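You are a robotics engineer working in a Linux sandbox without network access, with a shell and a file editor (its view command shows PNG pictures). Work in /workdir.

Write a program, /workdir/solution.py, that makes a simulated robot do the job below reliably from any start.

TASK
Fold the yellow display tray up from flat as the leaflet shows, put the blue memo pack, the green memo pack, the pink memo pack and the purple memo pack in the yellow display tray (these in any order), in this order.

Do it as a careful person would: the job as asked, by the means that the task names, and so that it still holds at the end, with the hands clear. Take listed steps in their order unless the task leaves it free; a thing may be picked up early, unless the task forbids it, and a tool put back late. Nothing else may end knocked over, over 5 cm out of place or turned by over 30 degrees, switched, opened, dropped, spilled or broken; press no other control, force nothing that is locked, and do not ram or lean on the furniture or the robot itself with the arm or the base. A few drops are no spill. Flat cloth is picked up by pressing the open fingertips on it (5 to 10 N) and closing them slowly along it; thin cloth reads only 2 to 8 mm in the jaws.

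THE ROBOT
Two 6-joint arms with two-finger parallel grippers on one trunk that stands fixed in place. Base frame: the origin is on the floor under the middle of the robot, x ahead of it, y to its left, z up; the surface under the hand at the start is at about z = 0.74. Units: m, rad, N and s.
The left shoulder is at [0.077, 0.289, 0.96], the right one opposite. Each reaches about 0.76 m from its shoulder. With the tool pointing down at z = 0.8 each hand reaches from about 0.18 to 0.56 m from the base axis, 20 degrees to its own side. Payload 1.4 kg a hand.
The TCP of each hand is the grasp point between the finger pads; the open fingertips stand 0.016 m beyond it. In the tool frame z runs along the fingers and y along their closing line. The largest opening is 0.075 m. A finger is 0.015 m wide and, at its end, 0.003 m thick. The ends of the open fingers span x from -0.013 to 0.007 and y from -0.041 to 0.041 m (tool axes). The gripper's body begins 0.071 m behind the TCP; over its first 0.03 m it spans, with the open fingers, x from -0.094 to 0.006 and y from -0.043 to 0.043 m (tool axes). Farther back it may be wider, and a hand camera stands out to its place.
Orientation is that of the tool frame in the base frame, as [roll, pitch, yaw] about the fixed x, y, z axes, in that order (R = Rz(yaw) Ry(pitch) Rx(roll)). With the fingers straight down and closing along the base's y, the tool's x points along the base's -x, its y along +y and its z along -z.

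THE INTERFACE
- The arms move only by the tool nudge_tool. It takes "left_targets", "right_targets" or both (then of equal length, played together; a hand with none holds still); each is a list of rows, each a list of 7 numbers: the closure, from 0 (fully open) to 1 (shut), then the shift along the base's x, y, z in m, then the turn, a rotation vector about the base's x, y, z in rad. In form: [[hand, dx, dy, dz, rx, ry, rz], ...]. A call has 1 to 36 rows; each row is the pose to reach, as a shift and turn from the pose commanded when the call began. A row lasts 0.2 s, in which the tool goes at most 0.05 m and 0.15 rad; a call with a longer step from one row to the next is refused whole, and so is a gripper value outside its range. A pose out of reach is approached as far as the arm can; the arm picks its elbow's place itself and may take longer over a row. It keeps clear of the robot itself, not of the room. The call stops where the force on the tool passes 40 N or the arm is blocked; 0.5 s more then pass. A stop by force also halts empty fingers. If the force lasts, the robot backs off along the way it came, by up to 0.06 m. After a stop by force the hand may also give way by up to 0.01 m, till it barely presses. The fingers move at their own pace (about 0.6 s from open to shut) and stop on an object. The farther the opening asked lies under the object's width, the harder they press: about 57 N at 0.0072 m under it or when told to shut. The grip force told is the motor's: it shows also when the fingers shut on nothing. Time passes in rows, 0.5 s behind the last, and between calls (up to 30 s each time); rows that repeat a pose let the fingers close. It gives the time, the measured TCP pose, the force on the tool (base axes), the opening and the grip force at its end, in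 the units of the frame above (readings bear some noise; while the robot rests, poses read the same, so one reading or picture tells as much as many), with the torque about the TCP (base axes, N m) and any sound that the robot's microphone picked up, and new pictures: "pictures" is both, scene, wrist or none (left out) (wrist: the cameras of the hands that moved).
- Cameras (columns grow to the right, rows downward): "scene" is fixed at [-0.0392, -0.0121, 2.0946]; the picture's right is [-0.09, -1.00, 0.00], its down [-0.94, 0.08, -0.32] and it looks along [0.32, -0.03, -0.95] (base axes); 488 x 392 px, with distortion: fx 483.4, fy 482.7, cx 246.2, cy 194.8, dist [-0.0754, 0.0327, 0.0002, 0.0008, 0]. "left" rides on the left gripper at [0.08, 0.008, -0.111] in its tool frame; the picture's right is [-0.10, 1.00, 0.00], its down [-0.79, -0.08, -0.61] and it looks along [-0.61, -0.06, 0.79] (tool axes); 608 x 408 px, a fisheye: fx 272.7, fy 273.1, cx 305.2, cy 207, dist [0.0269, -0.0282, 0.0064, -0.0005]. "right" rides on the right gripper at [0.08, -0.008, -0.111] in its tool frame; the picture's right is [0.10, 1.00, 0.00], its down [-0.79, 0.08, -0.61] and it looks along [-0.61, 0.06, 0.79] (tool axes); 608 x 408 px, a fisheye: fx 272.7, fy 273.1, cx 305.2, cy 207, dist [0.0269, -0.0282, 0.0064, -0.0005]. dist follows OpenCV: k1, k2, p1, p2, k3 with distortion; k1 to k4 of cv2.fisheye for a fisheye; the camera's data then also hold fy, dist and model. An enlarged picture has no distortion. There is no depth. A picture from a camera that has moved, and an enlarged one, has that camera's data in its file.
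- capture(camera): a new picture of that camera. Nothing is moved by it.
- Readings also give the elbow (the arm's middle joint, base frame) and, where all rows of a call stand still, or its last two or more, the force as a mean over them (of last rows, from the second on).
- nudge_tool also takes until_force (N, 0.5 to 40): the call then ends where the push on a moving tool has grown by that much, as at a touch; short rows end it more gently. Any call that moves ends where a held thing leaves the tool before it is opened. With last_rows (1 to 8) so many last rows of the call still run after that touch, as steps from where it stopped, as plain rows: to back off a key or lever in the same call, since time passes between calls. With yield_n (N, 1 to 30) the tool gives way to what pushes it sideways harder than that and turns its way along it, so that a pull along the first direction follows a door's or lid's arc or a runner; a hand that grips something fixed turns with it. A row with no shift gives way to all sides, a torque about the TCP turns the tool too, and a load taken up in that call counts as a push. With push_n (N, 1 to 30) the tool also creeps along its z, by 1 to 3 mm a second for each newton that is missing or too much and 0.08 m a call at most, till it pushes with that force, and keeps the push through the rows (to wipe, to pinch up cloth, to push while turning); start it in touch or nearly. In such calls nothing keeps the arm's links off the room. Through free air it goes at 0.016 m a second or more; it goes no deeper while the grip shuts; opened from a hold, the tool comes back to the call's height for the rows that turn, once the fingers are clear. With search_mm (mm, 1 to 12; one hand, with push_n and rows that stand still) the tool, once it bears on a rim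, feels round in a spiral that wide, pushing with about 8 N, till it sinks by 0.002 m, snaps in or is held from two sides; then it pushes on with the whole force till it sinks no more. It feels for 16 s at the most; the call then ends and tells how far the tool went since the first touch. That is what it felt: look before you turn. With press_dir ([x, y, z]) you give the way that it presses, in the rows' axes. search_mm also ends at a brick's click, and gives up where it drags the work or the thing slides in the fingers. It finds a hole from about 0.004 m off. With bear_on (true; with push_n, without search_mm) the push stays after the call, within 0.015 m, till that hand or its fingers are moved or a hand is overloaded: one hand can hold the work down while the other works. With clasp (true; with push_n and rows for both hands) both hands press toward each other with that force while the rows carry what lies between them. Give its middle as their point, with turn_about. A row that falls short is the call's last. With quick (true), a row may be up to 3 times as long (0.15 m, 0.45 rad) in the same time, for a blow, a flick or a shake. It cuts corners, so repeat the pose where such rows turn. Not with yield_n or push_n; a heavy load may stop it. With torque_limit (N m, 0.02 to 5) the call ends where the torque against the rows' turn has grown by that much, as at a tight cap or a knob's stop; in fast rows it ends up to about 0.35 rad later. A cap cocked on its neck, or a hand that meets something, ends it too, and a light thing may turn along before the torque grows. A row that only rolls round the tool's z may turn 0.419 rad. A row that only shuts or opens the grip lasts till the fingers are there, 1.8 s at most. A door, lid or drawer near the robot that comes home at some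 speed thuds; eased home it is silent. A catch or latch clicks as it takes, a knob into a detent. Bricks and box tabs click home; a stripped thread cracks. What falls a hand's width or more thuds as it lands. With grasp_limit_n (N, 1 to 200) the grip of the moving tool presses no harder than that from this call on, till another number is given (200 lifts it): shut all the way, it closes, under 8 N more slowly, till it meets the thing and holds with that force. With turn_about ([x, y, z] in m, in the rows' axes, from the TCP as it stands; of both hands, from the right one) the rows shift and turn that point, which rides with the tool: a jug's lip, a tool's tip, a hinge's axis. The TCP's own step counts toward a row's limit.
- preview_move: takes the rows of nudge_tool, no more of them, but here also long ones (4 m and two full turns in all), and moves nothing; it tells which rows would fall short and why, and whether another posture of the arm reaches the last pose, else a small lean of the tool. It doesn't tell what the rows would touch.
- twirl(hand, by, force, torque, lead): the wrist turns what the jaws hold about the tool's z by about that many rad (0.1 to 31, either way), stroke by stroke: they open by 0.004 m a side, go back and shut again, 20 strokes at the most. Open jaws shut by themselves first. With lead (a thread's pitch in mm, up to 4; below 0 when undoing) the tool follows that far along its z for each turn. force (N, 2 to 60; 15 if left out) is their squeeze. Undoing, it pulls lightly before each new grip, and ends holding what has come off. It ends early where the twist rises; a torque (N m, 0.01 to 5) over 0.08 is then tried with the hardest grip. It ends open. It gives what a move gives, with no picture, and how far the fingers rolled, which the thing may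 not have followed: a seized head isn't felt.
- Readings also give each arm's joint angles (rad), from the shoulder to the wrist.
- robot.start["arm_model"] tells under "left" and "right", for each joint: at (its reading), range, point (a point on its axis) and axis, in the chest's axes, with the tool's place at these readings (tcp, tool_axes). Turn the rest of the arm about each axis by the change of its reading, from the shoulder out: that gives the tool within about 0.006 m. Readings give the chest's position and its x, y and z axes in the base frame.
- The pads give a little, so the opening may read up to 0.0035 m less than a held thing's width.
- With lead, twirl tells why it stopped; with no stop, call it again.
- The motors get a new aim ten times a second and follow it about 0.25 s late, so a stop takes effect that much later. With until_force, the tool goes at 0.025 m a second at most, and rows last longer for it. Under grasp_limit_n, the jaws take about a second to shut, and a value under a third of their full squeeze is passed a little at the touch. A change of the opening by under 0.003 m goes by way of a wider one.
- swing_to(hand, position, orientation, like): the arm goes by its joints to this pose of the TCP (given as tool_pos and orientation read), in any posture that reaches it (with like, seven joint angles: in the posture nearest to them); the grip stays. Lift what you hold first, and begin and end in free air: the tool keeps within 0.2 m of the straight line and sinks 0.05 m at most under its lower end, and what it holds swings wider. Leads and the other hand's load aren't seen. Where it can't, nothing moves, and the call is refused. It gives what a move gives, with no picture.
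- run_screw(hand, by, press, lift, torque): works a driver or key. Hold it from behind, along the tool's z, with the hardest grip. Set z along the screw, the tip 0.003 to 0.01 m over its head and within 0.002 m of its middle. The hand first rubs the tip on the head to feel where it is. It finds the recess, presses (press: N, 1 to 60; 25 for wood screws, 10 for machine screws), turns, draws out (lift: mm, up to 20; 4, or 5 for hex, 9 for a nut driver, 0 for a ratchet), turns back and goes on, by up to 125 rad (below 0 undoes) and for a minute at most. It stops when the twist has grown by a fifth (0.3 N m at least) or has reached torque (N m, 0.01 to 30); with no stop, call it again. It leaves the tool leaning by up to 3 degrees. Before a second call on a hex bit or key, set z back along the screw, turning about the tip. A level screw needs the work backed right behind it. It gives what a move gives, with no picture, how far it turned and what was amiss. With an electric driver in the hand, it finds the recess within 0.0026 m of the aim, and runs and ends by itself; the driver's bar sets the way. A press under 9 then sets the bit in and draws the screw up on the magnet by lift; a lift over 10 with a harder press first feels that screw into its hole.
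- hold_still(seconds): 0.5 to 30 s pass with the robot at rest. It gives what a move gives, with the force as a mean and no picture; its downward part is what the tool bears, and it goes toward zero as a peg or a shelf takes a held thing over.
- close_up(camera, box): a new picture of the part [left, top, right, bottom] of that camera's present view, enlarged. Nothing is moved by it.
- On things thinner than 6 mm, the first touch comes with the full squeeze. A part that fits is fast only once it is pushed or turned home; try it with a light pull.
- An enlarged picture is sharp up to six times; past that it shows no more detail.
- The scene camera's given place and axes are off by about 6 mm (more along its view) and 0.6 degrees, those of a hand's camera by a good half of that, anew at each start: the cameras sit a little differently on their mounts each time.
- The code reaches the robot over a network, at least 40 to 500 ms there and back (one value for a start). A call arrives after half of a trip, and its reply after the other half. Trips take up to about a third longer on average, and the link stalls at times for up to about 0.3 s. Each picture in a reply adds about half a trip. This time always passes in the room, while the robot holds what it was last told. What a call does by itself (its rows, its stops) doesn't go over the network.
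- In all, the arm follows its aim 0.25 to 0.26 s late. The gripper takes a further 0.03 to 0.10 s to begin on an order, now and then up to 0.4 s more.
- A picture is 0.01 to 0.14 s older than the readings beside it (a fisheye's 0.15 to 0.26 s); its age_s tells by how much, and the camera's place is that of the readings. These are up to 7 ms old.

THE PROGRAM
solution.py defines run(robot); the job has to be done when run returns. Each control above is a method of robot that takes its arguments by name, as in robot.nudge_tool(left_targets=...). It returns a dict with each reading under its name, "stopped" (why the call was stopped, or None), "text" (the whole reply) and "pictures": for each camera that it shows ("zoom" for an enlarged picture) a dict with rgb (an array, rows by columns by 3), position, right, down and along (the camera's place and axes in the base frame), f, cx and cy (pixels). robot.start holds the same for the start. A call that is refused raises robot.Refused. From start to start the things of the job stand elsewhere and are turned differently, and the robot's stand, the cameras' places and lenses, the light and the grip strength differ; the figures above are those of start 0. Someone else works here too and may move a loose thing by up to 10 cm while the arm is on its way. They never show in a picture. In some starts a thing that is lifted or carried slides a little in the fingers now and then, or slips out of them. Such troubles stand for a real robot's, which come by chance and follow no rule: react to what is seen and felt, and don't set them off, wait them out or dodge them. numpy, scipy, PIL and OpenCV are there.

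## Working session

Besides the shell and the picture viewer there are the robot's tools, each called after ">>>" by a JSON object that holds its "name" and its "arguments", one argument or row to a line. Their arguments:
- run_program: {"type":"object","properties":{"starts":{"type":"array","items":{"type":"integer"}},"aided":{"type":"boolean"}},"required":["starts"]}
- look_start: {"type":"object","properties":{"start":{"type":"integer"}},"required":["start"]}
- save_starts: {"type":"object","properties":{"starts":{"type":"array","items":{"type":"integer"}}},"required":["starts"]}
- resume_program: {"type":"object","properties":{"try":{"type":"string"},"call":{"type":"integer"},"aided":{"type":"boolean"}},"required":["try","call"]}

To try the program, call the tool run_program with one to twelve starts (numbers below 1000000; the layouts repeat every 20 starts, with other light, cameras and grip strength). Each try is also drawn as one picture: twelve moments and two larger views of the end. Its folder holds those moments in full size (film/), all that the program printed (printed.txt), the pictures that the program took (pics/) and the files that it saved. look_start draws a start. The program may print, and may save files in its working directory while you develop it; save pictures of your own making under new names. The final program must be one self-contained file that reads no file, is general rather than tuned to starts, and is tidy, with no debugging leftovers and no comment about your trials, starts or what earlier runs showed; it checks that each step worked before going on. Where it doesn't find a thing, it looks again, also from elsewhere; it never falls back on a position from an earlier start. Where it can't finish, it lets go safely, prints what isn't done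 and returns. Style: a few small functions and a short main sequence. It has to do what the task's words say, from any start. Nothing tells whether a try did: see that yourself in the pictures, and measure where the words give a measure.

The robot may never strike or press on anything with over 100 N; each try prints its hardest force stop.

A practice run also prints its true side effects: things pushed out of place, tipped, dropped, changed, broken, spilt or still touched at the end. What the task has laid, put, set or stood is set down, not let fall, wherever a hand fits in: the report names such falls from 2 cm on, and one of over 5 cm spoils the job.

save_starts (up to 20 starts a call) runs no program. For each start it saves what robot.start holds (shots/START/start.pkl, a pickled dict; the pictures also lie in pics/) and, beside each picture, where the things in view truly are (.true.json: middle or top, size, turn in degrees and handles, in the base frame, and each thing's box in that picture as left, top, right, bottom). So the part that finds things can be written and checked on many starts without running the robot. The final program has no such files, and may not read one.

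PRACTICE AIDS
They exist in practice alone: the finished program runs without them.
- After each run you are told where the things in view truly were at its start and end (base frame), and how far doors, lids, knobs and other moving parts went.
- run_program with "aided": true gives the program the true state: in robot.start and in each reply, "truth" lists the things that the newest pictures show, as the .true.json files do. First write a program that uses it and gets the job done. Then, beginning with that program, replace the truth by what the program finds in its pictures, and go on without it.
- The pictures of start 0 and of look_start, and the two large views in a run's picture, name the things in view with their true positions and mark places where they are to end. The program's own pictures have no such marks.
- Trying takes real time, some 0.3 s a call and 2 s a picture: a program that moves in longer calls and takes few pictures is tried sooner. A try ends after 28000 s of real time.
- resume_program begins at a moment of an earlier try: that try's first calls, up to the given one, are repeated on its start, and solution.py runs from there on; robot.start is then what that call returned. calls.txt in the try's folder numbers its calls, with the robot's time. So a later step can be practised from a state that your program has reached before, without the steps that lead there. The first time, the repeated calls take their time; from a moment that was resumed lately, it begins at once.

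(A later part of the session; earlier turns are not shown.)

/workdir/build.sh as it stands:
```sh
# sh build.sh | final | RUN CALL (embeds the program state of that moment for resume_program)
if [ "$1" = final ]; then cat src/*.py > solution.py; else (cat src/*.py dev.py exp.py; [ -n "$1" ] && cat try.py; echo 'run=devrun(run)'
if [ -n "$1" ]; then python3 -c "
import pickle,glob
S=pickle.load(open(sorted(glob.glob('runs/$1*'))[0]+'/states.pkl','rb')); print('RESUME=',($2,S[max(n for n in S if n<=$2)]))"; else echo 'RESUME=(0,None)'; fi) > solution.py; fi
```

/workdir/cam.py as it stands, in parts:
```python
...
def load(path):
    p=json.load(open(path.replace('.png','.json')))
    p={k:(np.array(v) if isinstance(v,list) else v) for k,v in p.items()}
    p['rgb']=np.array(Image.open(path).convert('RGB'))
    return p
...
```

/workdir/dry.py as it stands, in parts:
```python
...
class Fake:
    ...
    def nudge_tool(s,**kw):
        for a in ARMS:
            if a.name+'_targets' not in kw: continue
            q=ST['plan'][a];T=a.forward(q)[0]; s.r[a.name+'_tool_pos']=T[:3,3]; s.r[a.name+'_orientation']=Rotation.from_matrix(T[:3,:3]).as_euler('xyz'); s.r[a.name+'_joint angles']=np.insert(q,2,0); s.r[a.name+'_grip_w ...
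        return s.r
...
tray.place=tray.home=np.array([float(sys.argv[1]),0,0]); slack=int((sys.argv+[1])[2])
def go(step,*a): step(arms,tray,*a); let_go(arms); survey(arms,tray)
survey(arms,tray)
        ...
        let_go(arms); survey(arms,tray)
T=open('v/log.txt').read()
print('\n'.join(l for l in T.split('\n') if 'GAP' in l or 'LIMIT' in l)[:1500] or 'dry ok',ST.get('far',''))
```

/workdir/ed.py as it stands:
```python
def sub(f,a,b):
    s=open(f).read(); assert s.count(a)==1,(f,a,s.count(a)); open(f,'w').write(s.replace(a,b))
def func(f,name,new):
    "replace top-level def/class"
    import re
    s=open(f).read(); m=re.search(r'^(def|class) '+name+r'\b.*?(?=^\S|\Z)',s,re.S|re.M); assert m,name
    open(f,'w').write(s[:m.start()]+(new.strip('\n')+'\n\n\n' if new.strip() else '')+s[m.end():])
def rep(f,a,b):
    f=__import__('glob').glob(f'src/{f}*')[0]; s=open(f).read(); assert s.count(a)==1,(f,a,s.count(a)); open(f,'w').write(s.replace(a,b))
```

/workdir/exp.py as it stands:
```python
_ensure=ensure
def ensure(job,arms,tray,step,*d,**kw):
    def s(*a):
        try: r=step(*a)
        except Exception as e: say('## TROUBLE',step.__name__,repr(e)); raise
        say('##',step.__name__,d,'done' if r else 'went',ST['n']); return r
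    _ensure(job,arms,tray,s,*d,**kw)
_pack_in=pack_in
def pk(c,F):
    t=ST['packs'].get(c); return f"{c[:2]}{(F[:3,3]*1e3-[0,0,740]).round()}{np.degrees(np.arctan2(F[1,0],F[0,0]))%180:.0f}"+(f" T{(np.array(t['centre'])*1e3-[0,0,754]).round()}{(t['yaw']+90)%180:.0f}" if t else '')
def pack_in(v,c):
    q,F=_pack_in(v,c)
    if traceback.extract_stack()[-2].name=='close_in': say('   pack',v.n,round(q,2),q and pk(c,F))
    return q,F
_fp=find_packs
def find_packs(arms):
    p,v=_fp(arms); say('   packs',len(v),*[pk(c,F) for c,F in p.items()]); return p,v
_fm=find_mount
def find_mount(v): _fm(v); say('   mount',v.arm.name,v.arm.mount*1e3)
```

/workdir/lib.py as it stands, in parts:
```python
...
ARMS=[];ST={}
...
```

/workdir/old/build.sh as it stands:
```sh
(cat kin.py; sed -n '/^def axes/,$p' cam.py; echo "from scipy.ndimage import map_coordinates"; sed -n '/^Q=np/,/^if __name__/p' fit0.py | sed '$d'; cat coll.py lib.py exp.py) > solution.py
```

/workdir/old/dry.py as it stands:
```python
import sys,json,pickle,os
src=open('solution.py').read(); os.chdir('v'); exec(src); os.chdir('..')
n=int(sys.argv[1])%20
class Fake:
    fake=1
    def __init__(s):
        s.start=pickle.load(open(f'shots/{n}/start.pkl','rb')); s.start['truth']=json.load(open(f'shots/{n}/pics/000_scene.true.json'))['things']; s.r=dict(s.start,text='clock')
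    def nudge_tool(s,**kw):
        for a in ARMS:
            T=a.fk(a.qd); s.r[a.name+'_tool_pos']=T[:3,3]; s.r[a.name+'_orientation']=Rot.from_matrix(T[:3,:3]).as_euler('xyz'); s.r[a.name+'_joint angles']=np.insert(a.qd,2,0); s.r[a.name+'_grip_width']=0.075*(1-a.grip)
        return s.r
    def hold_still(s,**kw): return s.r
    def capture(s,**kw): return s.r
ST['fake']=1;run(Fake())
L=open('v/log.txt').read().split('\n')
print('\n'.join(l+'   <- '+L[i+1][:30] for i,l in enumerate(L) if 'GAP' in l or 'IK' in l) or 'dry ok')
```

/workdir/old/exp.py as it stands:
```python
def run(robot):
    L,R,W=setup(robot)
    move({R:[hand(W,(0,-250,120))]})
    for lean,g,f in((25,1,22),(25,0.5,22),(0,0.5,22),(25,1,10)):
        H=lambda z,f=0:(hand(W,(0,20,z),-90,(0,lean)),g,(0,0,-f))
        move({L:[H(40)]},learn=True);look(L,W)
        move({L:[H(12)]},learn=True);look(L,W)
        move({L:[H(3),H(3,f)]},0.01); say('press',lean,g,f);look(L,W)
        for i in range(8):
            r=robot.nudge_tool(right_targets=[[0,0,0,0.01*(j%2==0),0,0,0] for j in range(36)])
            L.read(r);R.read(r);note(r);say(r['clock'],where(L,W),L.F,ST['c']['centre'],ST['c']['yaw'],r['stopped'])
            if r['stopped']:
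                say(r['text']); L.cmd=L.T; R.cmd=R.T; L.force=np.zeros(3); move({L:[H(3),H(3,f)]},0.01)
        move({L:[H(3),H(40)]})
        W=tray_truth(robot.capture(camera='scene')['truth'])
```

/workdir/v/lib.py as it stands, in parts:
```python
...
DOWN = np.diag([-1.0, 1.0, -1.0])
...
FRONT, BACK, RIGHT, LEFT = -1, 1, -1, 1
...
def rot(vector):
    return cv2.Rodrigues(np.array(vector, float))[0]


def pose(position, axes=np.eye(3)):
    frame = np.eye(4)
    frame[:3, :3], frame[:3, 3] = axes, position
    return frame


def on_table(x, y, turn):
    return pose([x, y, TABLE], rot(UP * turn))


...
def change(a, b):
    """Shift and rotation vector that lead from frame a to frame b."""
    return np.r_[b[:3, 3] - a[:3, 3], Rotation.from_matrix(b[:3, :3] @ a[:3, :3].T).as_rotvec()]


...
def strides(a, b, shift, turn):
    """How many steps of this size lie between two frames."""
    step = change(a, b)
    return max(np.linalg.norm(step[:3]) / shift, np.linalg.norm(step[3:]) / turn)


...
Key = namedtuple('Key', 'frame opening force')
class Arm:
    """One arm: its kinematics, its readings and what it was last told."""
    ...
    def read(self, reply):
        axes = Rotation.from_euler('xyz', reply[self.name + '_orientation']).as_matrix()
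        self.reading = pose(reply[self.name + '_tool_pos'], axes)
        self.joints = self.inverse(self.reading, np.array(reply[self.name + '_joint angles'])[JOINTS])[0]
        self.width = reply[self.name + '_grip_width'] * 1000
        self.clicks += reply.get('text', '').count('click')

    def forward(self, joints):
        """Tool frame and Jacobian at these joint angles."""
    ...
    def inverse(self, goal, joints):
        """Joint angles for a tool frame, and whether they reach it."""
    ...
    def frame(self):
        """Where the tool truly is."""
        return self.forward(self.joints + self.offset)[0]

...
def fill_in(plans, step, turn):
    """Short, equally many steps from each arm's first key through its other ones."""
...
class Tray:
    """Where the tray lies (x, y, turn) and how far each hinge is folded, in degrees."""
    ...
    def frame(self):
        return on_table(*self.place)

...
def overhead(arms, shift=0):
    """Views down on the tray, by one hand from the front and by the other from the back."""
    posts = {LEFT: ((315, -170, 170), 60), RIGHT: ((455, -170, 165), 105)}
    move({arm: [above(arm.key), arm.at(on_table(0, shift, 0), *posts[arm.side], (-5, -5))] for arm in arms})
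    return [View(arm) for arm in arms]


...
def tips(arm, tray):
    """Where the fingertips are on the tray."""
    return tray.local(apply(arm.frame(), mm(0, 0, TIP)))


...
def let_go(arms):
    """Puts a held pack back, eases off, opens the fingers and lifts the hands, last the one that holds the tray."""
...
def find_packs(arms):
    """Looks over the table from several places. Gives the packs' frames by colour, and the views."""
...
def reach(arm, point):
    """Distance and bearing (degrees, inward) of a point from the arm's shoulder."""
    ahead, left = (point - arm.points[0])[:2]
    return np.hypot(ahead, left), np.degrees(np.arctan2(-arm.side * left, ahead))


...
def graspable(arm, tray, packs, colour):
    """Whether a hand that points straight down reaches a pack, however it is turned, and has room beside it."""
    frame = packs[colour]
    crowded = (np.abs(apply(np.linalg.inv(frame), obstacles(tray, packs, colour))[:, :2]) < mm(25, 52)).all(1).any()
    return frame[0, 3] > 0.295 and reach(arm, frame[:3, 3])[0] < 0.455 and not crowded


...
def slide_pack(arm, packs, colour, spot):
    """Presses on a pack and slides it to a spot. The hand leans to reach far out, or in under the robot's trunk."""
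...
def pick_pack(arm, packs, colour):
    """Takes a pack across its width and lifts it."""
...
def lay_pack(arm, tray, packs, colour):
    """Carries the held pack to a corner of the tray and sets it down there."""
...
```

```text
truly, parts that move: yellow display tray left wall top turns from 90 (shut) to 0 (open) degrees: 0 at the start, -0.2 to 99.7 on the way, 94.7 at the end; yellow display tray left outer wall turns from 90 (shut) to 0 (open) degrees: 0 at the start, -0.1 to 91 on the way, 89.4 at the end; yellow display tray left inner wall turns from 90 (shut) to 0 (open) degrees: 0 at the start, 0 to 111.4 on the way, 84.4 at the end; yellow display tray right outer wall turns from 90 (shut) to 0 (open) degrees: 0 at the start, -2 to 91.6 on the way, 89.4 at the end; yellow display tray right wall top turns from 90 (shut) to 0 (open) degrees: 0 at the start, -0.2 to 99.9 on the way, 94.9 at the end; yellow display tray right inner wall turns from 90 (shut) to 0 (open) degrees: 0 at the start, 0 to 109.5 on the way, 84.3 at the end; yellow display tray right front ear turns from 90 (shut) to 0 (open) degrees: 0 at the start, -7.7 to 146.8 on the way, 89.7 at the end; yellow display tray left back ear turns from 90 (shut) to 0 (open) degrees: 0 at the start, -1.3 to 151.3 on the way, 89.7 at the end

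start 308: the program ran to its end; ended at 1073 s after 390 calls; force stops 1, the hardest at 40 N; side effects: none; picture: runs/075_start308/film.png
truly, at the start (base frame, m): yellow display tray middle [0.364, 0.115, 0.741], turned 105.0 degrees; blue memo pack middle [0.367, 0.439, 0.754], turned 48.0 degrees; yellow display tray inside top [0.36, 0.113, 0.743], turned 105.0 degrees; green memo pack middle [0.598, 0.379, 0.754], turned 149.0 degrees; pink memo pack middle [0.27, -0.272, 0.754], turned -128.0 degrees; purple memo pack middle [0.635, -0.264, 0.754], turned -159.0 degrees; yellow display tray right outer wall middle [0.326, 0.252, 0.741], turned to 0.0 degrees (shut 90.0, open 0.0); yellow display tray right wall top middle [0.319, 0.278, 0.741], turned to 0.0 degrees (shut 90.0, open 0.0); yellow display tray right inner wall middle [0.312, 0.304, 0.741], turned to 0.0 degrees (shut 90.0, open 0.0); yellow display tray right back ear middle [0.204, 0.236, 0.741], turned to 0.0 degrees (shut 90.0, open 0.0); yellow display tray right front ear middle [0.439, 0.301, 0.741], turned to 0.0 degrees (shut 90.0, open 0.0); yellow display tray left back ear middle [0.289, -0.072, 0.741], turned to 0.0 degrees (shut 90.0, open 0.0); yellow display tray back wall middle [0.246, 0.082, 0.741], turned to 0.0 degrees (shut 90.0, open 0.0); yellow display tray front wall middle [0.483, 0.147, 0.741], turned to 0.0 degrees (shut 90.0, open 0.0); yellow display tray left outer wall middle [0.402, -0.023, 0.741], turned to 0.0 degrees (shut 90.0, open 0.0); yellow display tray left wall top middle [0.409, -0.049, 0.741], turned to 0.0 degrees (shut 90.0, open 0.0)
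truly, at the end (base frame, m): yellow display tray middle [0.353, 0.007, 0.741], turned 88.0 degrees; blue memo pack middle [0.402, 0.054, 0.757], turned -3.0 degrees; yellow display tray inside top [0.349, 0.007, 0.743], turned 88.0 degrees; green memo pack middle [0.32, 0.065, 0.757], turned -1.0 degrees; pink memo pack middle [0.389, -0.046, 0.757], turned -2.0 degrees; purple memo pack middle [0.31, -0.046, 0.757], turned -2.0 degrees; yellow display tray right wall top middle [0.358, 0.122, 0.789], turned to 94.1 degrees (shut 90.0, open 0.0); yellow display tray right outer wall middle [0.358, 0.125, 0.766], turned to 89.4 degrees (shut 90.0, open 0.0); yellow display tray right front ear middle [0.413, 0.119, 0.766], turned to 89.7 degrees (shut 90.0, open 0.0); yellow display tray right inner wall middle [0.358, 0.118, 0.765], turned to 85.1 degrees (shut 90.0, open 0.0); yellow display tray left wall top middle [0.348, -0.108, 0.789], turned to 94.9 degrees (shut 90.0, open 0.0); yellow display tray right back ear middle [0.302, 0.124, 0.767], turned to 89.7 degrees (shut 90.0, open 0.0); yellow display tray left front ear middle [0.403, -0.111, 0.766], turned to 89.7 degrees (shut 90.0, open 0.0); yellow display tray left outer wall middle [0.348, -0.112, 0.766], turned to 89.4 degrees (shut 90.0, open 0.0); yellow display tray left inner wall middle [0.348, -0.105, 0.765], turned to 84.3 degrees (shut 90.0, open 0.0); yellow display tray left back ear middle [0.293, -0.106, 0.767], turned to 89.7 degrees (shut 90.0, open 0.0)
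truly, parts that move: yellow display tray right outer wall turns from 90 (shut) to 0 (open) degrees: 0 at the start, 0 to 90.6 on the way, 89.4 at the end; yellow display tray right wall top turns from 90 (shut) to 0 (open) degrees: 0 at the start, -0.2 to 99.6 on the way, 94.1 at the end; yellow display tray right inner wall turns from 90 (shut) to 0 (open) degrees: 0 at the start, 0 to 109.1 on the way, 85.1 at the end; yellow display tray right back ear turns from 90 (shut) to 0 (open) degrees: 0 at the start, -10.5 to 135 on the way, 89.7 at the end; yellow display tray right front ear turns from 90 (shut) to 0 (open) degrees: 0 at the start, 0 to 145.4 on the way, 89.7 at the end; yellow display tray left back ear turns from 90 (shut) to 0 (open) degrees: 0 at the start, -10.5 to 156.3 on the way, 89.7 at the end; yellow display tray back wall turns from 90 (shut) to 0 (open) degrees: 0 at the start, 0 to 135.7 on the way, 86.1 at the end; yellow display tray front wall turns from 90 (shut) to 0 (open) degrees: 0 at the start, 0 to 93.4 on the way, 88.3 at the end

start 309: the program ran to its end; ended at 1000 s after 396 calls; force stops 0; side effects: none; picture: runs/075_start309/film.png
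truly, at the start (base frame, m): yellow display tray middle [0.328, 0.114, 0.741], turned -104.0 degrees; blue memo pack middle [0.384, 0.397, 0.754], turned 33.0 degrees; yellow display tray inside top [0.332, 0.113, 0.743], turned -104.0 degrees; green memo pack middle [0.584, 0.328, 0.754], turned -97.0 degrees; pink memo pack middle [0.272, -0.269, 0.754], turned 38.0 degrees; purple memo pack middle [0.489, -0.351, 0.754], turned -175.0 degrees; yellow display tray right wall top middle [0.287, -0.051, 0.741], turned to 0.0 degrees (shut 90.0, open 0.0); yellow display tray right outer wall middle [0.294, -0.025, 0.741], turned to 0.0 degrees (shut 90.0, open 0.0); yellow display tray right inner wall middle [0.281, -0.078, 0.741], turned to 0.0 degrees (shut 90.0, open 0.0); yellow display tray right front ear middle [0.171, -0.013, 0.741], turned to 0.0 degrees (shut 90.0, open 0.0); yellow display tray left outer wall middle [0.362, 0.252, 0.741], turned to 0.0 degrees (shut 90.0, open 0.0); yellow display tray left wall top middle [0.368, 0.279, 0.741], turned to 0.0 degrees (shut 90.0, open 0.0); yellow display tray right back ear middle [0.408, -0.071, 0.741], turned to 0.0 degrees (shut 90.0, open 0.0); yellow display tray left inner wall middle [0.374, 0.305, 0.741], turned to 0.0 degrees (shut 90.0, open 0.0); yellow display tray left front ear middle [0.247, 0.298, 0.741], turned to 0.0 degrees (shut 90.0, open 0.0); yellow display tray front wall middle [0.208, 0.143, 0.741], turned to 0.0 degrees (shut 90.0, open 0.0)
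truly, at the end (base frame, m): yellow display tray middle [0.353, 0.004, 0.741], turned -90.0 degrees; blue memo pack middle [0.396, 0.06, 0.757], turned 0.0 degrees; yellow display tray inside top [0.357, 0.004, 0.743], turned -90.0 degrees; green memo pack middle [0.314, 0.058, 0.757], turned 180.0 degrees; pink memo pack middle [0.389, -0.051, 0.757], turned -179.0 degrees; purple memo pack middle [0.31, -0.049, 0.757], turned -180.0 degrees; yellow display tray left wall top middle [0.353, 0.119, 0.789], turned to 94.7 degrees (shut 90.0, open 0.0); yellow display tray right wall top middle [0.353, -0.111, 0.789], turned to 94.9 degrees (shut 90.0, open 0.0); yellow display tray left back ear middle [0.408, 0.119, 0.766], turned to 89.7 degrees (shut 90.0, open 0.0); yellow display tray left outer wall middle [0.353, 0.123, 0.766], turned to 89.4 degrees (shut 90.0, open 0.0); yellow display tray left inner wall middle [0.353, 0.116, 0.765], turned to 84.4 degrees (shut 90.0, open 0.0); yellow display tray right outer wall middle [0.353, -0.114, 0.766], turned to 89.4 degrees (shut 90.0, open 0.0); yellow display tray right back ear middle [0.408, -0.111, 0.766], turned to 89.7 degrees (shut 90.0, open 0.0); yellow display tray left front ear middle [0.297, 0.119, 0.767], turned to 89.7 degrees (shut 90.0, open 0.0); yellow display tray right inner wall middle [0.353, -0.107, 0.765], turned to 84.2 degrees (shut 90.0, open 0.0); yellow display tray right front ear middle [0.297, -0.111, 0.767], turned to 89.7 degrees (shut 90.0, open 0.0)
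truly, parts that move: yellow display tray right wall top turns from 90 (shut) to 0 (open) degrees: 0 at the start, -0.1 to 99.3 on the way, 94.9 at the end; yellow display tray right outer wall turns from 90 (shut) to 0 (open) degrees: 0 at the start, 0 to 91.2 on the way, 89.4 at the end; yellow display tray right inner wall turns from 90 (shut) to 0 (open) degrees: 0 at the start, 0 to 109.2 on the way, 84.2 at the end; yellow display tray right front ear turns from 90 (shut) to 0 (open) degrees: 0 at the start, -3.2 to 143.6 on the way, 89.7 at the end; yellow display tray left outer wall turns from 90 (shut) to 0 (open) degrees: 0 at the start, 0 to 91 on the way, 89.4 at the end; yellow display tray left wall top turns from 90 (shut) to 0 (open) degrees: 0 at the start, -0.4 to 99.7 on the way, 94.7 at the end; yellow display tray right back ear turns from 90 (shut) to 0 (open) degrees: 0 at the start, 0 to 150.5 on the way, 89.7 at the end; yellow display tray left inner wall turns from 90 (shut) to 0 (open) degrees: 0 at the start, 0 to 109.7 on the way, 84.4 at the end
```

```bash
cd /workdir && tail -n +255 runs/075_start306/calls.txt | awk '{printf "%s%s ", ($4=="nudge_tool"?$1"@"$2":N":"c"), ($5?"["$5" "$6" "$7" "$8" "$9" "$10" "$11" "$12" "$13" "$14" "$15"]":"")}' | cut -c1-2500; ls runs/075_start306/pics | tail -8; ls runs/075_start306/film; cat tmap.py
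```

```text
c 256@625.5:N 257@634.0:N 258@635.6:N 259@637.9:N 260@641.1:N 261@644.8:N 262@649.0:N 263@651.2:N 264@655.3:N 265@659.9:N 266@664.0:N 267@668.4:N 268@672.4:N 269@676.9:N 270@680.9:N 271@684.9:N 272@688.8:N 273@692.6:N c c 276@697.1:N c 278@701.7:N 279@703.7:N 280@706.0:N 281@711.2:N c 283@715.5:N 284@723.9:N 285@725.5:N 286@727.0:N 287@728.6:N 288@731.9:N 289@736.0:N 290@740.2:N 291@742.4:N 292@745.2:N 293@748.1:N 294@750.9:N 295@754.9:N 296@758.8:N 297@764.4:N c c 300@771.1:N c c 303@775.1:N c c 306@779.0:N 307@783.0:N c 309@785.0:N c 311@788.0:N 312@790.0:N 313@792.2:N 314@799.1:N c 316@802.5:N 317@806.8:N 318@809.2:N 319@811.8:N 320@817.7:N c c 323@824.5:N c c 326@828.5:N c c 329@835.2:N c 331@837.0:N c 333@844.8:N 334@847.2:N 335@850.9:N 336@856.6:N c c 339@863.6:N c c 342@867.6:N c c 345@872.0:N 346@874.4:N c 348@876.2:N c 350@879.2:N 351@881.2:N 352@883.4:N 353@888.9:N c 355@892.4:N 356@896.6:N 357@899.0:N 358@901.6:N 359@907.3:N c c 362@914.2:N c c 365@918.3:N c c 368@925.1:N c 370@926.9:N c 372@931.7:N 373@935.5:N 374@938.0:N 375@941.8:N c c 378@948.6:N c c 381@952.6:N c c 384@957.0:N 385@962.7:N c 387@964.5:N c 389@967.6:N 390@969.6:N 391@971.8:N 392@974.2:N 393@976.9:N 394@979.6:N 395@982.2:N 396@984.7:N 397@987.1:N 398@989.4:N 399@991.6:N 400@993.9:N 401@996.1:N 402@998.4:N 403@1000.6:N 404@1002.9:N 405@1005.2:N 406@1007.5:N 407@1009.7:N 408@1012.0:N 409@1014.2:N 410@1016.5:N 411@1018.8:N 412@1021.0:N 413@1023.3:N 414@1025.6:N 415@1027.8:N 416@1030.1:N 417@1032.3:N 418@1034.6:N 419@1036.8:N 420@1039.1:N 421@1041.3:N 422@1043.6:N 423@1045.9:N 424@1048.2:N 425@1050.4:N 426@1052.7:N 427@1054.9:N 428@1057.2:N 429@1059.4:N 430@1061.7:N 431@1064.0:N 
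433_right.json
433_right.png
434_left.json
434_left.png
437_right.json
437_right.png
439_right.json
439_right.png
00_0s.png
01_43s.png
02_73s.png
03_123s.png
04_183s.png
05_257s.png
06_329s.png
07_457s.png
08_638s.png
09_835s.png
10_927s.png
11_1064s.png
import sys,pickle,os
os.system('cat src/*.py dev.py > v/lib.py'); os.chdir('v'); RESUME=(0,None); exec(compile(open('lib.py').read(),'v/lib.py','exec')); os.chdir('..')
class F: start=pickle.load(open('shots/10/start.pkl','rb'))
arm=Arm(F,int(sys.argv[1]))
def old(p,height):
    distance, bearing = reach(arm, p)
    lean = np.interp(distance, [0.15, 0.3, 0.45, 0.68], [15, 0, 0, -45]) * np.array(cos_sin(bearing))
    return arm.at(pose(p), (0, 0, height), min(80, bearing + 100), lean, 20)
def new(p,height):
    distance, bearing = reach(arm, p)
    duck = np.interp(p[0], [0.15, 0.29], [45, 0])
    lean = np.interp(distance, [0.45, 0.76], [0, -60]) * np.array(cos_sin(bearing)) + (duck, 0)
    return arm.at(pose(p), ((height-27)*duck/45, 0, height), min(80, bearing + 100), lean, 20)
k0=arm.at(BASE,(410,-360,250),0,(-20,0)); q0=arm.inverse(k0.frame,arm.joints)[0]
def test(f,x,y):
    p=np.array([x,arm.side*y,.74]); spot=np.array([.39,arm.side*.38,.74])
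    keys=[k0,f(p,110),f(p,60),f(p,27)]+[f(s,27) for s in np.linspace(p,spot,5)]
    q=q0; body=99; lim=(9,0); bad=0
    for k in fill_in({arm:keys},40,.15)[arm]:
        q,ok=arm.inverse(k.frame,q); d=np.minimum(q-arm.limits[:,0],arm.limits[:,1]-q); lim=min(lim,(d.min(),d.argmin()+1))
        bad=max(bad,strides(arm.forward(q)[0],k.frame,.02,.2))
        C,r=(b[:-12] for b in balls(arm,q,20)); body=min(body,1e3*(np.linalg.norm(np.maximum(np.abs(C-[-.83,0,.84])-[1,.43,.025],0),axis=1)-r).min())
    return (f'X{lim[1]}' if bad>1 else f'l{lim[1]}' if lim[0]<.03 else '')+(f'b{body:.0f}' if body<8 else '') or '.'
Y=[.1,.16,.22,.28,.34,.4,.46,.52,.58,.64]
for f in (old,new)[int(sys.argv[2]):]:
    print(f.__name__,Y)
    for x in (.15,.17,.19,.21,.24,.28,.35,.5,.6,.68,.72,.76,.8,.83): print(x,*[test(f,x,y).rjust(6) for y in Y],flush=True)
```

View /workdir/runs/075_start306/film.png

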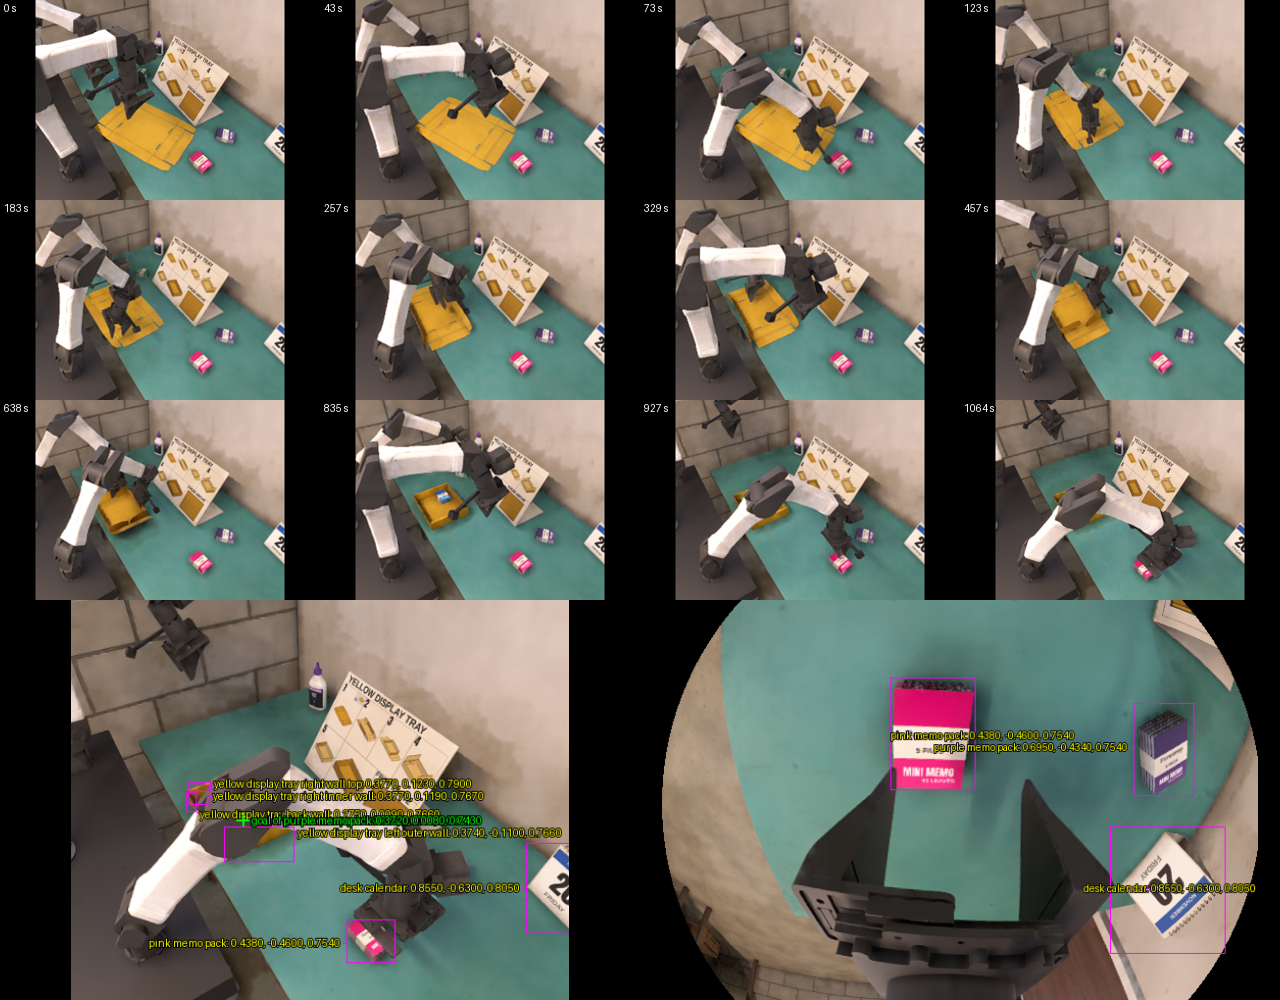

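```bash
cd /workdir && cat > trec.py <<'E'
"offline: pick / slide paths and the way back from each of their keys"
import sys,pickle,os,copy
exec(''.join(open('src/'+f).read() for f in sorted(os.listdir('src')) if f.endswith('.py')))
class F: start=pickle.load(open('shots/10/start.pkl','rb'))
arms=[Arm(F,RIGHT),Arm(F,LEFT)]; arms[0].other,arms[1].other=arms[::-1]; tray=Tray(); tray.place=tray.home
print(arms[0].limits.T)
rng=np.random.default_rng(int(sys.argv[1])); SN=[]; W={}
def move(plans,step=25,squeeze=None):
    for a,keys in plans.items():
        if a is not W['arm']: continue
        for k in keys:
            for p in fill_in({a:[a.key,k]},40,.2)[a]:
                q=a.inverse(p.frame,a.joints)[0]; e=strides(a.forward(q)[0],p.frame,.02,.2); W['e']=max(W.get('e',0),e)
                expect(e<1,'reach'); a.joints=q
            a.key=a.commanded=k
            if W.get('rec'): SN.append((a.joints,k))
def grip(a,o,s=0): a.width=55; return 55
def View(a): pass
def look(*a): pass
def pack_in(v,c): return 3,W['F']
_e=expect
def expect(c,t): _e(c or t!='reach',t)
bad=0;N=int(sys.argv[2])
for i in range(N):
    a=W['arm']=arms[i%2]; a.read(F.start); a.key=a.commanded=Key(a.reading,0,np.zeros(3)); a.source=None; W['rec']=0; SN.clear()
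    while True:
        x,y,t=rng.uniform(.17,.76),rng.uniform(0,.6)*a.side,rng.uniform(0,np.pi); Fr=W['F']=on_table(x,y,t); P={'pink':Fr}
        g=graspable(a,tray,P,'pink')
        if g==(i%6<4) and reach(a,Fr[:3,3])[0]<.72: break
    overhead(arms); find_packs(arms); W['rec']=1; W['e']=0; msg=[]
    try:
        if g: pick_pack(a,P,'pink'); lay_pack(a,tray,P,'pink')
        else: slide_pack(a,P,'pink',np.array([.41,a.side*.4,.74]))
    except Trouble: msg.append(f'job@{len(SN)}')
    if .1<W['e']<1: msg.append(f"short {W['e']:.1f}")
    W['rec']=0
    for j,(q,k) in enumerate(SN[:7]):
        if j in(3,5) and g or j in(0,2) and not g:
            a.joints,a.key,a.commanded,a.source=q,k,k,None
            try: let_go(arms); overhead(arms)
            except Trouble: msg.append(f'back@{j}')
    if msg: bad+=1; print(a.name,'pick' if g else 'slide',round(x,3),round(y,3),round(np.degrees(t)),np.round(reach(a,Fr[:3,3]),2),msg,flush=True)
print(bad,N)
E
time timeout 500 python3 trec.py 0 150
```

```text
[[-2.58309 -1.53589  0.03491 -1.53589  0.03491 -2.05949]
 [ 3.01942  2.05949  3.05433  1.53589  3.10669  2.05949]]
right pick 0.403 -0.546 101 [  0.42 -35.65] ['back@3', 'back@5']
right pick 0.388 -0.345 101 [ 0.33 -7.9 ] ['back@3', 'back@5']
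right pick 0.429 -0.464 90 [  0.4  -23.97] ['back@3', 'back@5']
right pick 0.315 -0.435 86 [  0.29 -27.96] ['back@3', 'back@5']
right pick 0.403 -0.474 84 [  0.38 -26.91] ['back@3', 'back@5']
right pick 0.346 -0.586 66 [  0.4  -44.98] ['back@3', 'back@5']
right pick 0.409 -0.522 79 [  0.41 -32.4 ] ['back@3', 'back@5']
right pick 0.371 -0.495 82 [  0.37 -32.06] ['back@3', 'back@5']
right pick 0.375 -0.502 85 [  0.37 -32.65] ['back@3', 'back@5']
9 150
real	0m13.653s
user	0m13.373s
sys	0m0.167s
```

```bash
cd /workdir && grep -n "between(" src/*.py; PYTHONPATH=. python3 - <<'E'
from ed import rep
rep('1','''    step = change(a, b) * share
    return pose(a[:3, 3] + step[:3], rot(step[3:]) @ a[:3, :3])
''','''    """The tool frame part of the way from a to b, turning the way round that the wrist can go."""
    start, end = (np.r_[frame[:3, 3], Rotation.from_matrix(frame[:3, :3] @ DOWN).as_euler('zyx')] for frame in (a, b))
    state = start + (end - start) * share
    return pose(state[:3], Rotation.from_euler('zyx', state[3:]).as_matrix() @ DOWN)
''')
E
(timeout 500 python3 trec.py 0 1500 | tail -40) ; for s in 1 -1 2; do timeout 200 python3 dry.py 0.36 $s | cut -c1-140 | head -14; done
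```

```text
src/1_geom.py:68:def between(a, b, share):
src/2_arm.py:98:            path += [Key(between(a.frame, b.frame, s), a.opening + (b.opening - a.opening) * s,
[[-2.58309 -1.53589  0.03491 -1.53589  0.03491 -2.05949]
 [ 3.01942  2.05949  3.05433  1.53589  3.10669  2.05949]]
0 1500
dry ok 
dry ok 
GAP -- (0.369, -0.019, 20)
GAP -- (0.412, -0.182, 23)
GAP -- (0.364, 0.115, 15)
GAP -- (0.328, 0.114, -14)
GAP -- (0.387, 0.013, 27)
GAP -- (0.447, 0.046, -20)
GAP -- (0.307, -0.121, -19)
GAP -- (0.474, -0.104, 28)
GAP -- (0.338, -0.1, -10) 
```

```bash
cd /workdir && python3 - <<'E'
s=open('dry.py').read()
s=s[:s.index("T=open('v/log.txt')")]
s=s.replace("def go(step","""SN=[]; _m2=move
def move(plans,*a,**k):
    who=[f.name for f in traceback.extract_stack()[:-1] if f.name not in('grip','work')][-1]
    if who not in('let_go','overhead'):
        paths=fill_in({m:[m.key]+k for m,k in plans.items()},40,.3); q={m:m.joints for m in ARMS}; w={m:m.width for m in ARMS}
        for i in range(len(next(iter(paths.values())))):
            for m,p in paths.items(): q[m]=m.inverse(p[i].frame,q[m])[0]; w[m]=p[i].opening
            if not SN or max(np.abs(q[m]-SN[-1][1][m]).max() for m in ARMS)>.08: SN.append((who,dict(q),dict(w),{m:m.hold for m in ARMS}))
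    _m2(plans,*a,**k)
def go(step""")
s+='''
move=_m2; print(len(SN),ST.get('far')); out=[]
def say(*a):
    if a[0] in('  GAP','  GAP BODY') or a[0]=='  LIMIT' and a[2][0]<0: out.append(a)
for who,q,w,h in SN:
    ST.pop('far',None); out.clear(); ST['plan']=q
    r=robot.nudge_tool(**{m.name+'_targets':[[1-w[m]/75]] for m in ARMS})
    for m in ARMS: m.read(r); m.hold=h[m]; m.key=m.commanded=Key(m.frame(),w[m],np.zeros(3))
    let_go(arms); overhead(arms)
    o=[a for a in out if not(a[0]=='  GAP' and a[2][0]>0)]
    if o or 'far' in ST: print(who,[tips(m,tray).round().tolist() for m in ARMS],ST.get('far'),o)
'''
open('dry2.py','w').write(s)
E
time timeout 550 python3 dry2.py 0.36 1 | cut -c1-220 | head -40
```

```text
297 None
lift_wall [[-98.0, 86.0, 234.0], [-50.0, -115.0, 195.0]] None [('  LIMIT', 'overhead:564', (-1, 'left', 4, 0))]
lift_wall [[-98.0, 86.0, 234.0], [-50.0, -115.0, 195.0]] None [('  LIMIT', 'overhead:564', (-1, 'left', 4, 1))]
real	1m16.491s
user	1m15.646s
sys	0m0.201s
```

```bash
cd /workdir && sh build.sh final && python3 -m py_compile solution.py && awk 'length>120{print FILENAME": "FNR}' solution.py; cp solution.py old/solution076.py; cp -r src old/src076
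```

```text
(no output)
```

>>> {"name": "run_program", "arguments": {
  "starts": [306,310,311,312,313,314,315,316,317,318,319]
}}

```text
start 306: the program ran to its end; ended at 1011 s after 399 calls; force stops 0; side effects: none; picture: runs/076_start306/film.png
truly, at the start (base frame, m): yellow display tray middle [0.412, -0.182, 0.741], turned 113.0 degrees; blue memo pack middle [0.422, 0.198, 0.754], turned 139.0 degrees; yellow display tray inside top [0.408, -0.184, 0.743], turned 113.0 degrees; green memo pack middle [0.627, 0.207, 0.754], turned -144.0 degrees; pink memo pack middle [0.508, -0.473, 0.754], turned 4.0 degrees; purple memo pack middle [0.695, -0.434, 0.754], turned 37.0 degrees; yellow display tray right inner wall middle [0.334, -0.002, 0.741], turned to 0.0 degrees (shut 90.0, open 0.0); yellow display tray right wall top middle [0.344, -0.026, 0.741], turned to 0.0 degrees (shut 90.0, open 0.0); yellow display tray right outer wall middle [0.355, -0.052, 0.741], turned to 0.0 degrees (shut 90.0, open 0.0); yellow display tray right back ear middle [0.237, -0.084, 0.741], turned to 0.0 degrees (shut 90.0, open 0.0); yellow display tray right front ear middle [0.46, 0.013, 0.741], turned to 0.0 degrees (shut 90.0, open 0.0); yellow display tray back wall middle [0.299, -0.231, 0.741], turned to 0.0 degrees (shut 90.0, open 0.0); yellow display tray left back ear middle [0.364, -0.377, 0.741], turned to 0.0 degrees (shut 90.0, open 0.0); yellow display tray left outer wall middle [0.468, -0.313, 0.741], turned to 0.0 degrees (shut 90.0, open 0.0); yellow display tray left wall top middle [0.479, -0.338, 0.741], turned to 0.0 degrees (shut 90.0, open 0.0); yellow display tray left inner wall middle [0.49, -0.363, 0.741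], turned to 0.0 degrees (shut 90.0, open 0.0)
truly, at the end (base frame, m): yellow display tray middle [0.362, 0.004, 0.741], turned 91.0 degrees; blue memo pack middle [0.403, 0.058, 0.757], turned 1.0 degrees; yellow display tray inside top [0.358, 0.004, 0.743], turned 91.0 degrees; green memo pack middle [0.321, 0.061, 0.757], turned -178.0 degrees; pink memo pack middle [0.401, -0.05, 0.757], turned -179.0 degrees; purple memo pack middle [0.32, -0.052, 0.757], turned -179.0 degrees; yellow display tray right wall top middle [0.36, 0.119, 0.789], turned to 94.6 degrees (shut 90.0, open 0.0); yellow display tray left wall top middle [0.364, -0.111, 0.789], turned to 94.8 degrees (shut 90.0, open 0.0); yellow display tray right outer wall middle [0.36, 0.123, 0.766], turned to 89.4 degrees (shut 90.0, open 0.0); yellow display tray right front ear middle [0.415, 0.12, 0.765], turned to 89.7 degrees (shut 90.0, open 0.0); yellow display tray right inner wall middle [0.36, 0.116, 0.765], turned to 84.5 degrees (shut 90.0, open 0.0); yellow display tray right back ear middle [0.304, 0.118, 0.767], turned to 89.7 degrees (shut 90.0, open 0.0); yellow display tray left outer wall middle [0.364, -0.114, 0.766], turned to 89.4 degrees (shut 90.0, open 0.0); yellow display tray left front ear middle [0.418, -0.11, 0.765], turned to 89.7 degrees (shut 90.0, open 0.0); yellow display tray left inner wall middle [0.364, -0.107, 0.765], turned to 84.4 degrees (shut 90.0, open 0.0); yellow display tray left back ear middle [0.308, -0.112, 0.767], turned to 89.7 degrees (shut 90.0, open 0.0)
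truly, parts that move: yellow display tray right inner wall turns from 90 (shut) to 0 (open) degrees: 0 at the start, 0 to 110.3 on the way, 84.5 at the end; yellow display tray right wall top turns from 90 (shut) to 0 (open) degrees: 0 at the start, -0.2 to 99.5 on the way, 94.6 at the end; yellow display tray right outer wall turns from 90 (shut) to 0 (open) degrees: 0 at the start, 0 to 91.2 on the way, 89.4 at the end; yellow display tray right back ear turns from 90 (shut) to 0 (open) degrees: 0 at the start, -2.3 to 146.9 on the way, 89.7 at the end; yellow display tray right front ear turns from 90 (shut) to 0 (open) degrees: 0 at the start, 0 to 149.8 on the way, 89.7 at the end; yellow display tray back wall turns from 90 (shut) to 0 (open) degrees: 0 at the start, 0 to 135.7 on the way, 86 at the end; yellow display tray left back ear turns from 90 (shut) to 0 (open) degrees: 0 at the start, -2.3 to 144.2 on the way, 89.7 at the end; yellow display tray left outer wall turns from 90 (shut) to 0 (open) degrees: 0 at the start, -0.1 to 91.4 on the way, 89.4 at the end

start 310: the program ran to its end; ended at 983 s after 379 calls; force stops 0; side effects: none; picture: runs/076_start310/film.png
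truly, at the start (base frame, m): yellow display tray middle [0.407, -0.028, 0.741], turned -75.0 degrees; blue memo pack middle [0.265, 0.334, 0.754], turned 126.0 degrees; yellow display tray inside top [0.411, -0.027, 0.743], turned -75.0 degrees; green memo pack middle [0.515, 0.284, 0.754], turned 143.0 degrees; pink memo pack middle [0.274, -0.313, 0.754], turned -170.0 degrees; purple memo pack middle [0.532, -0.32, 0.754], turned -156.0 degrees; yellow display tray right front ear middle [0.331, -0.214, 0.741], turned to 0.0 degrees (shut 90.0, open 0.0); yellow display tray left wall top middle [0.364, 0.136, 0.741], turned to 0.0 degrees (shut 90.0, open 0.0); yellow display tray left outer wall middle [0.371, 0.109, 0.741], turned to 0.0 degrees (shut 90.0, open 0.0); yellow display tray left inner wall middle [0.357, 0.162, 0.741], turned to 0.0 degrees (shut 90.0, open 0.0); yellow display tray left front ear middle [0.249, 0.095, 0.741], turned to 0.0 degrees (shut 90.0, open 0.0); yellow display tray right outer wall middle [0.444, -0.166, 0.741], turned to 0.0 degrees (shut 90.0, open 0.0); yellow display tray right wall top middle [0.451, -0.192, 0.741], turned to 0.0 degrees (shut 90.0, open 0.0); yellow display tray right inner wall middle [0.458, -0.218, 0.741], turned to 0.0 degrees (shut 90.0, open 0.0); yellow display tray front wall middle [0.288, -0.06, 0.741], turned to 0.0 degrees (shut 90.0, open 0.0); yellow display tray left back ear middle [0.484, 0.158, 0.741], turned to 0.0 degrees (shut 90.0, open 0.0)
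truly, at the end (base frame, m): yellow display tray middle [0.373, 0.009, 0.741], turned -91.0 degrees; blue memo pack middle [0.337, 0.062, 0.757], turned -1.0 degrees; yellow display tray inside top [0.377, 0.009, 0.743], turned -91.0 degrees; green memo pack middle [0.415, 0.062, 0.757], turned -1.0 degrees; pink memo pack middle [0.414, -0.044, 0.757], turned 0.0 degrees; purple memo pack middle [0.333, -0.044, 0.757], turned -1.0 degrees; yellow display tray left wall top middle [0.375, 0.124, 0.789], turned to 94.7 degrees (shut 90.0, open 0.0); yellow display tray right wall top middle [0.372, -0.107, 0.789], turned to 94.8 degrees (shut 90.0, open 0.0); yellow display tray left outer wall middle [0.375, 0.127, 0.766], turned to 89.4 degrees (shut 90.0, open 0.0); yellow display tray left back ear middle [0.43, 0.123, 0.765], turned to 89.7 degrees (shut 90.0, open 0.0); yellow display tray left inner wall middle [0.375, 0.12, 0.765], turned to 84.5 degrees (shut 90.0, open 0.0); yellow display tray left front ear middle [0.319, 0.125, 0.767], turned to 89.7 degrees (shut 90.0, open 0.0); yellow display tray right outer wall middle [0.371, -0.11, 0.766], turned to 89.4 degrees (shut 90.0, open 0.0); yellow display tray right back ear middle [0.426, -0.107, 0.765], turned to 89.7 degrees (shut 90.0, open 0.0); yellow display tray right inner wall middle [0.372, -0.103, 0.765], turned to 84.3 degrees (shut 90.0, open 0.0); yellow display tray right front ear middle [0.316, -0.106, 0.767], turned to 89.7 degrees (shut 90.0, open 0.0)
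truly, parts that move: yellow display tray right front ear turns from 90 (shut) to 0 (open) degrees: 0 at the start, -6 to 147.5 on the way, 89.7 at the end; yellow display tray left wall top turns from 90 (shut) to 0 (open) degrees: 0 at the start, -0.1 to 98.8 on the way, 94.7 at the end; yellow display tray left outer wall turns from 90 (shut) to 0 (open) degrees: 0 at the start, 0 to 91.2 on the way, 89.4 at the end; yellow display tray left inner wall turns from 90 (shut) to 0 (open) degrees: 0 at the start, 0 to 109.2 on the way, 84.5 at the end; yellow display tray left front ear turns from 90 (shut) to 0 (open) degrees: 0 at the start, -6 to 143.6 on the way, 89.7 at the end; yellow display tray right outer wall turns from 90 (shut) to 0 (open) degrees: 0 at the start, 0 to 90.9 on the way, 89.4 at the end; yellow display tray right wall top turns from 90 (shut) to 0 (open) degrees: 0 at the start, -0.5 to 99.9 on the way, 94.8 at the end; yellow display tray right inner wall turns from 90 (shut) to 0 (open) degrees: 0 at the start, -0.1 to 109.5 on the way, 84.3 at the end

start 311: the program ran to its end; ended at 951 s after 366 calls; force stops 1, the hardest at 40 N; side effects: none; picture: runs/076_start311/film.png
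truly, at the start (base frame, m): yellow display tray middle [0.387, 0.013, 0.741], turned -63.0 degrees; blue memo pack middle [0.356, 0.348, 0.754], turned 82.0 degrees; yellow display tray inside top [0.39, 0.015, 0.743], turned -63.0 degrees; green memo pack middle [0.521, 0.359, 0.754], turned -152.0 degrees; pink memo pack middle [0.29, -0.354, 0.754], turned -46.0 degrees; purple memo pack middle [0.443, -0.425, 0.754], turned -104.0 degrees; yellow display tray left outer wall middle [0.323, 0.141, 0.741], turned to 0.0 degrees (shut 90.0, open 0.0); yellow display tray left wall top middle [0.311, 0.165, 0.741], turned to 0.0 degrees (shut 90.0, open 0.0); yellow display tray left inner wall middle [0.299, 0.189, 0.741], turned to 0.0 degrees (shut 90.0, open 0.0); yellow display tray left front ear middle [0.206, 0.102, 0.741], turned to 0.0 degrees (shut 90.0, open 0.0); yellow display tray left back ear middle [0.424, 0.211, 0.741], turned to 0.0 degrees (shut 90.0, open 0.0); yellow display tray front wall middle [0.276, -0.042, 0.741], turned to 0.0 degrees (shut 90.0, open 0.0); yellow display tray back wall middle [0.497, 0.068, 0.741], turned to 0.0 degrees (shut 90.0, open 0.0); yellow display tray right front ear middle [0.349, -0.184, 0.741], turned to 0.0 degrees (shut 90.0, open 0.0); yellow display tray right outer wall middle [0.45, -0.114, 0.741], turned to 0.0 degrees (shut 90.0, open 0.0); yellow display tray right wall top middle [0.463, -0.139, 0.741], turned to 0.0 degrees (shut 90.0, open 0.0)
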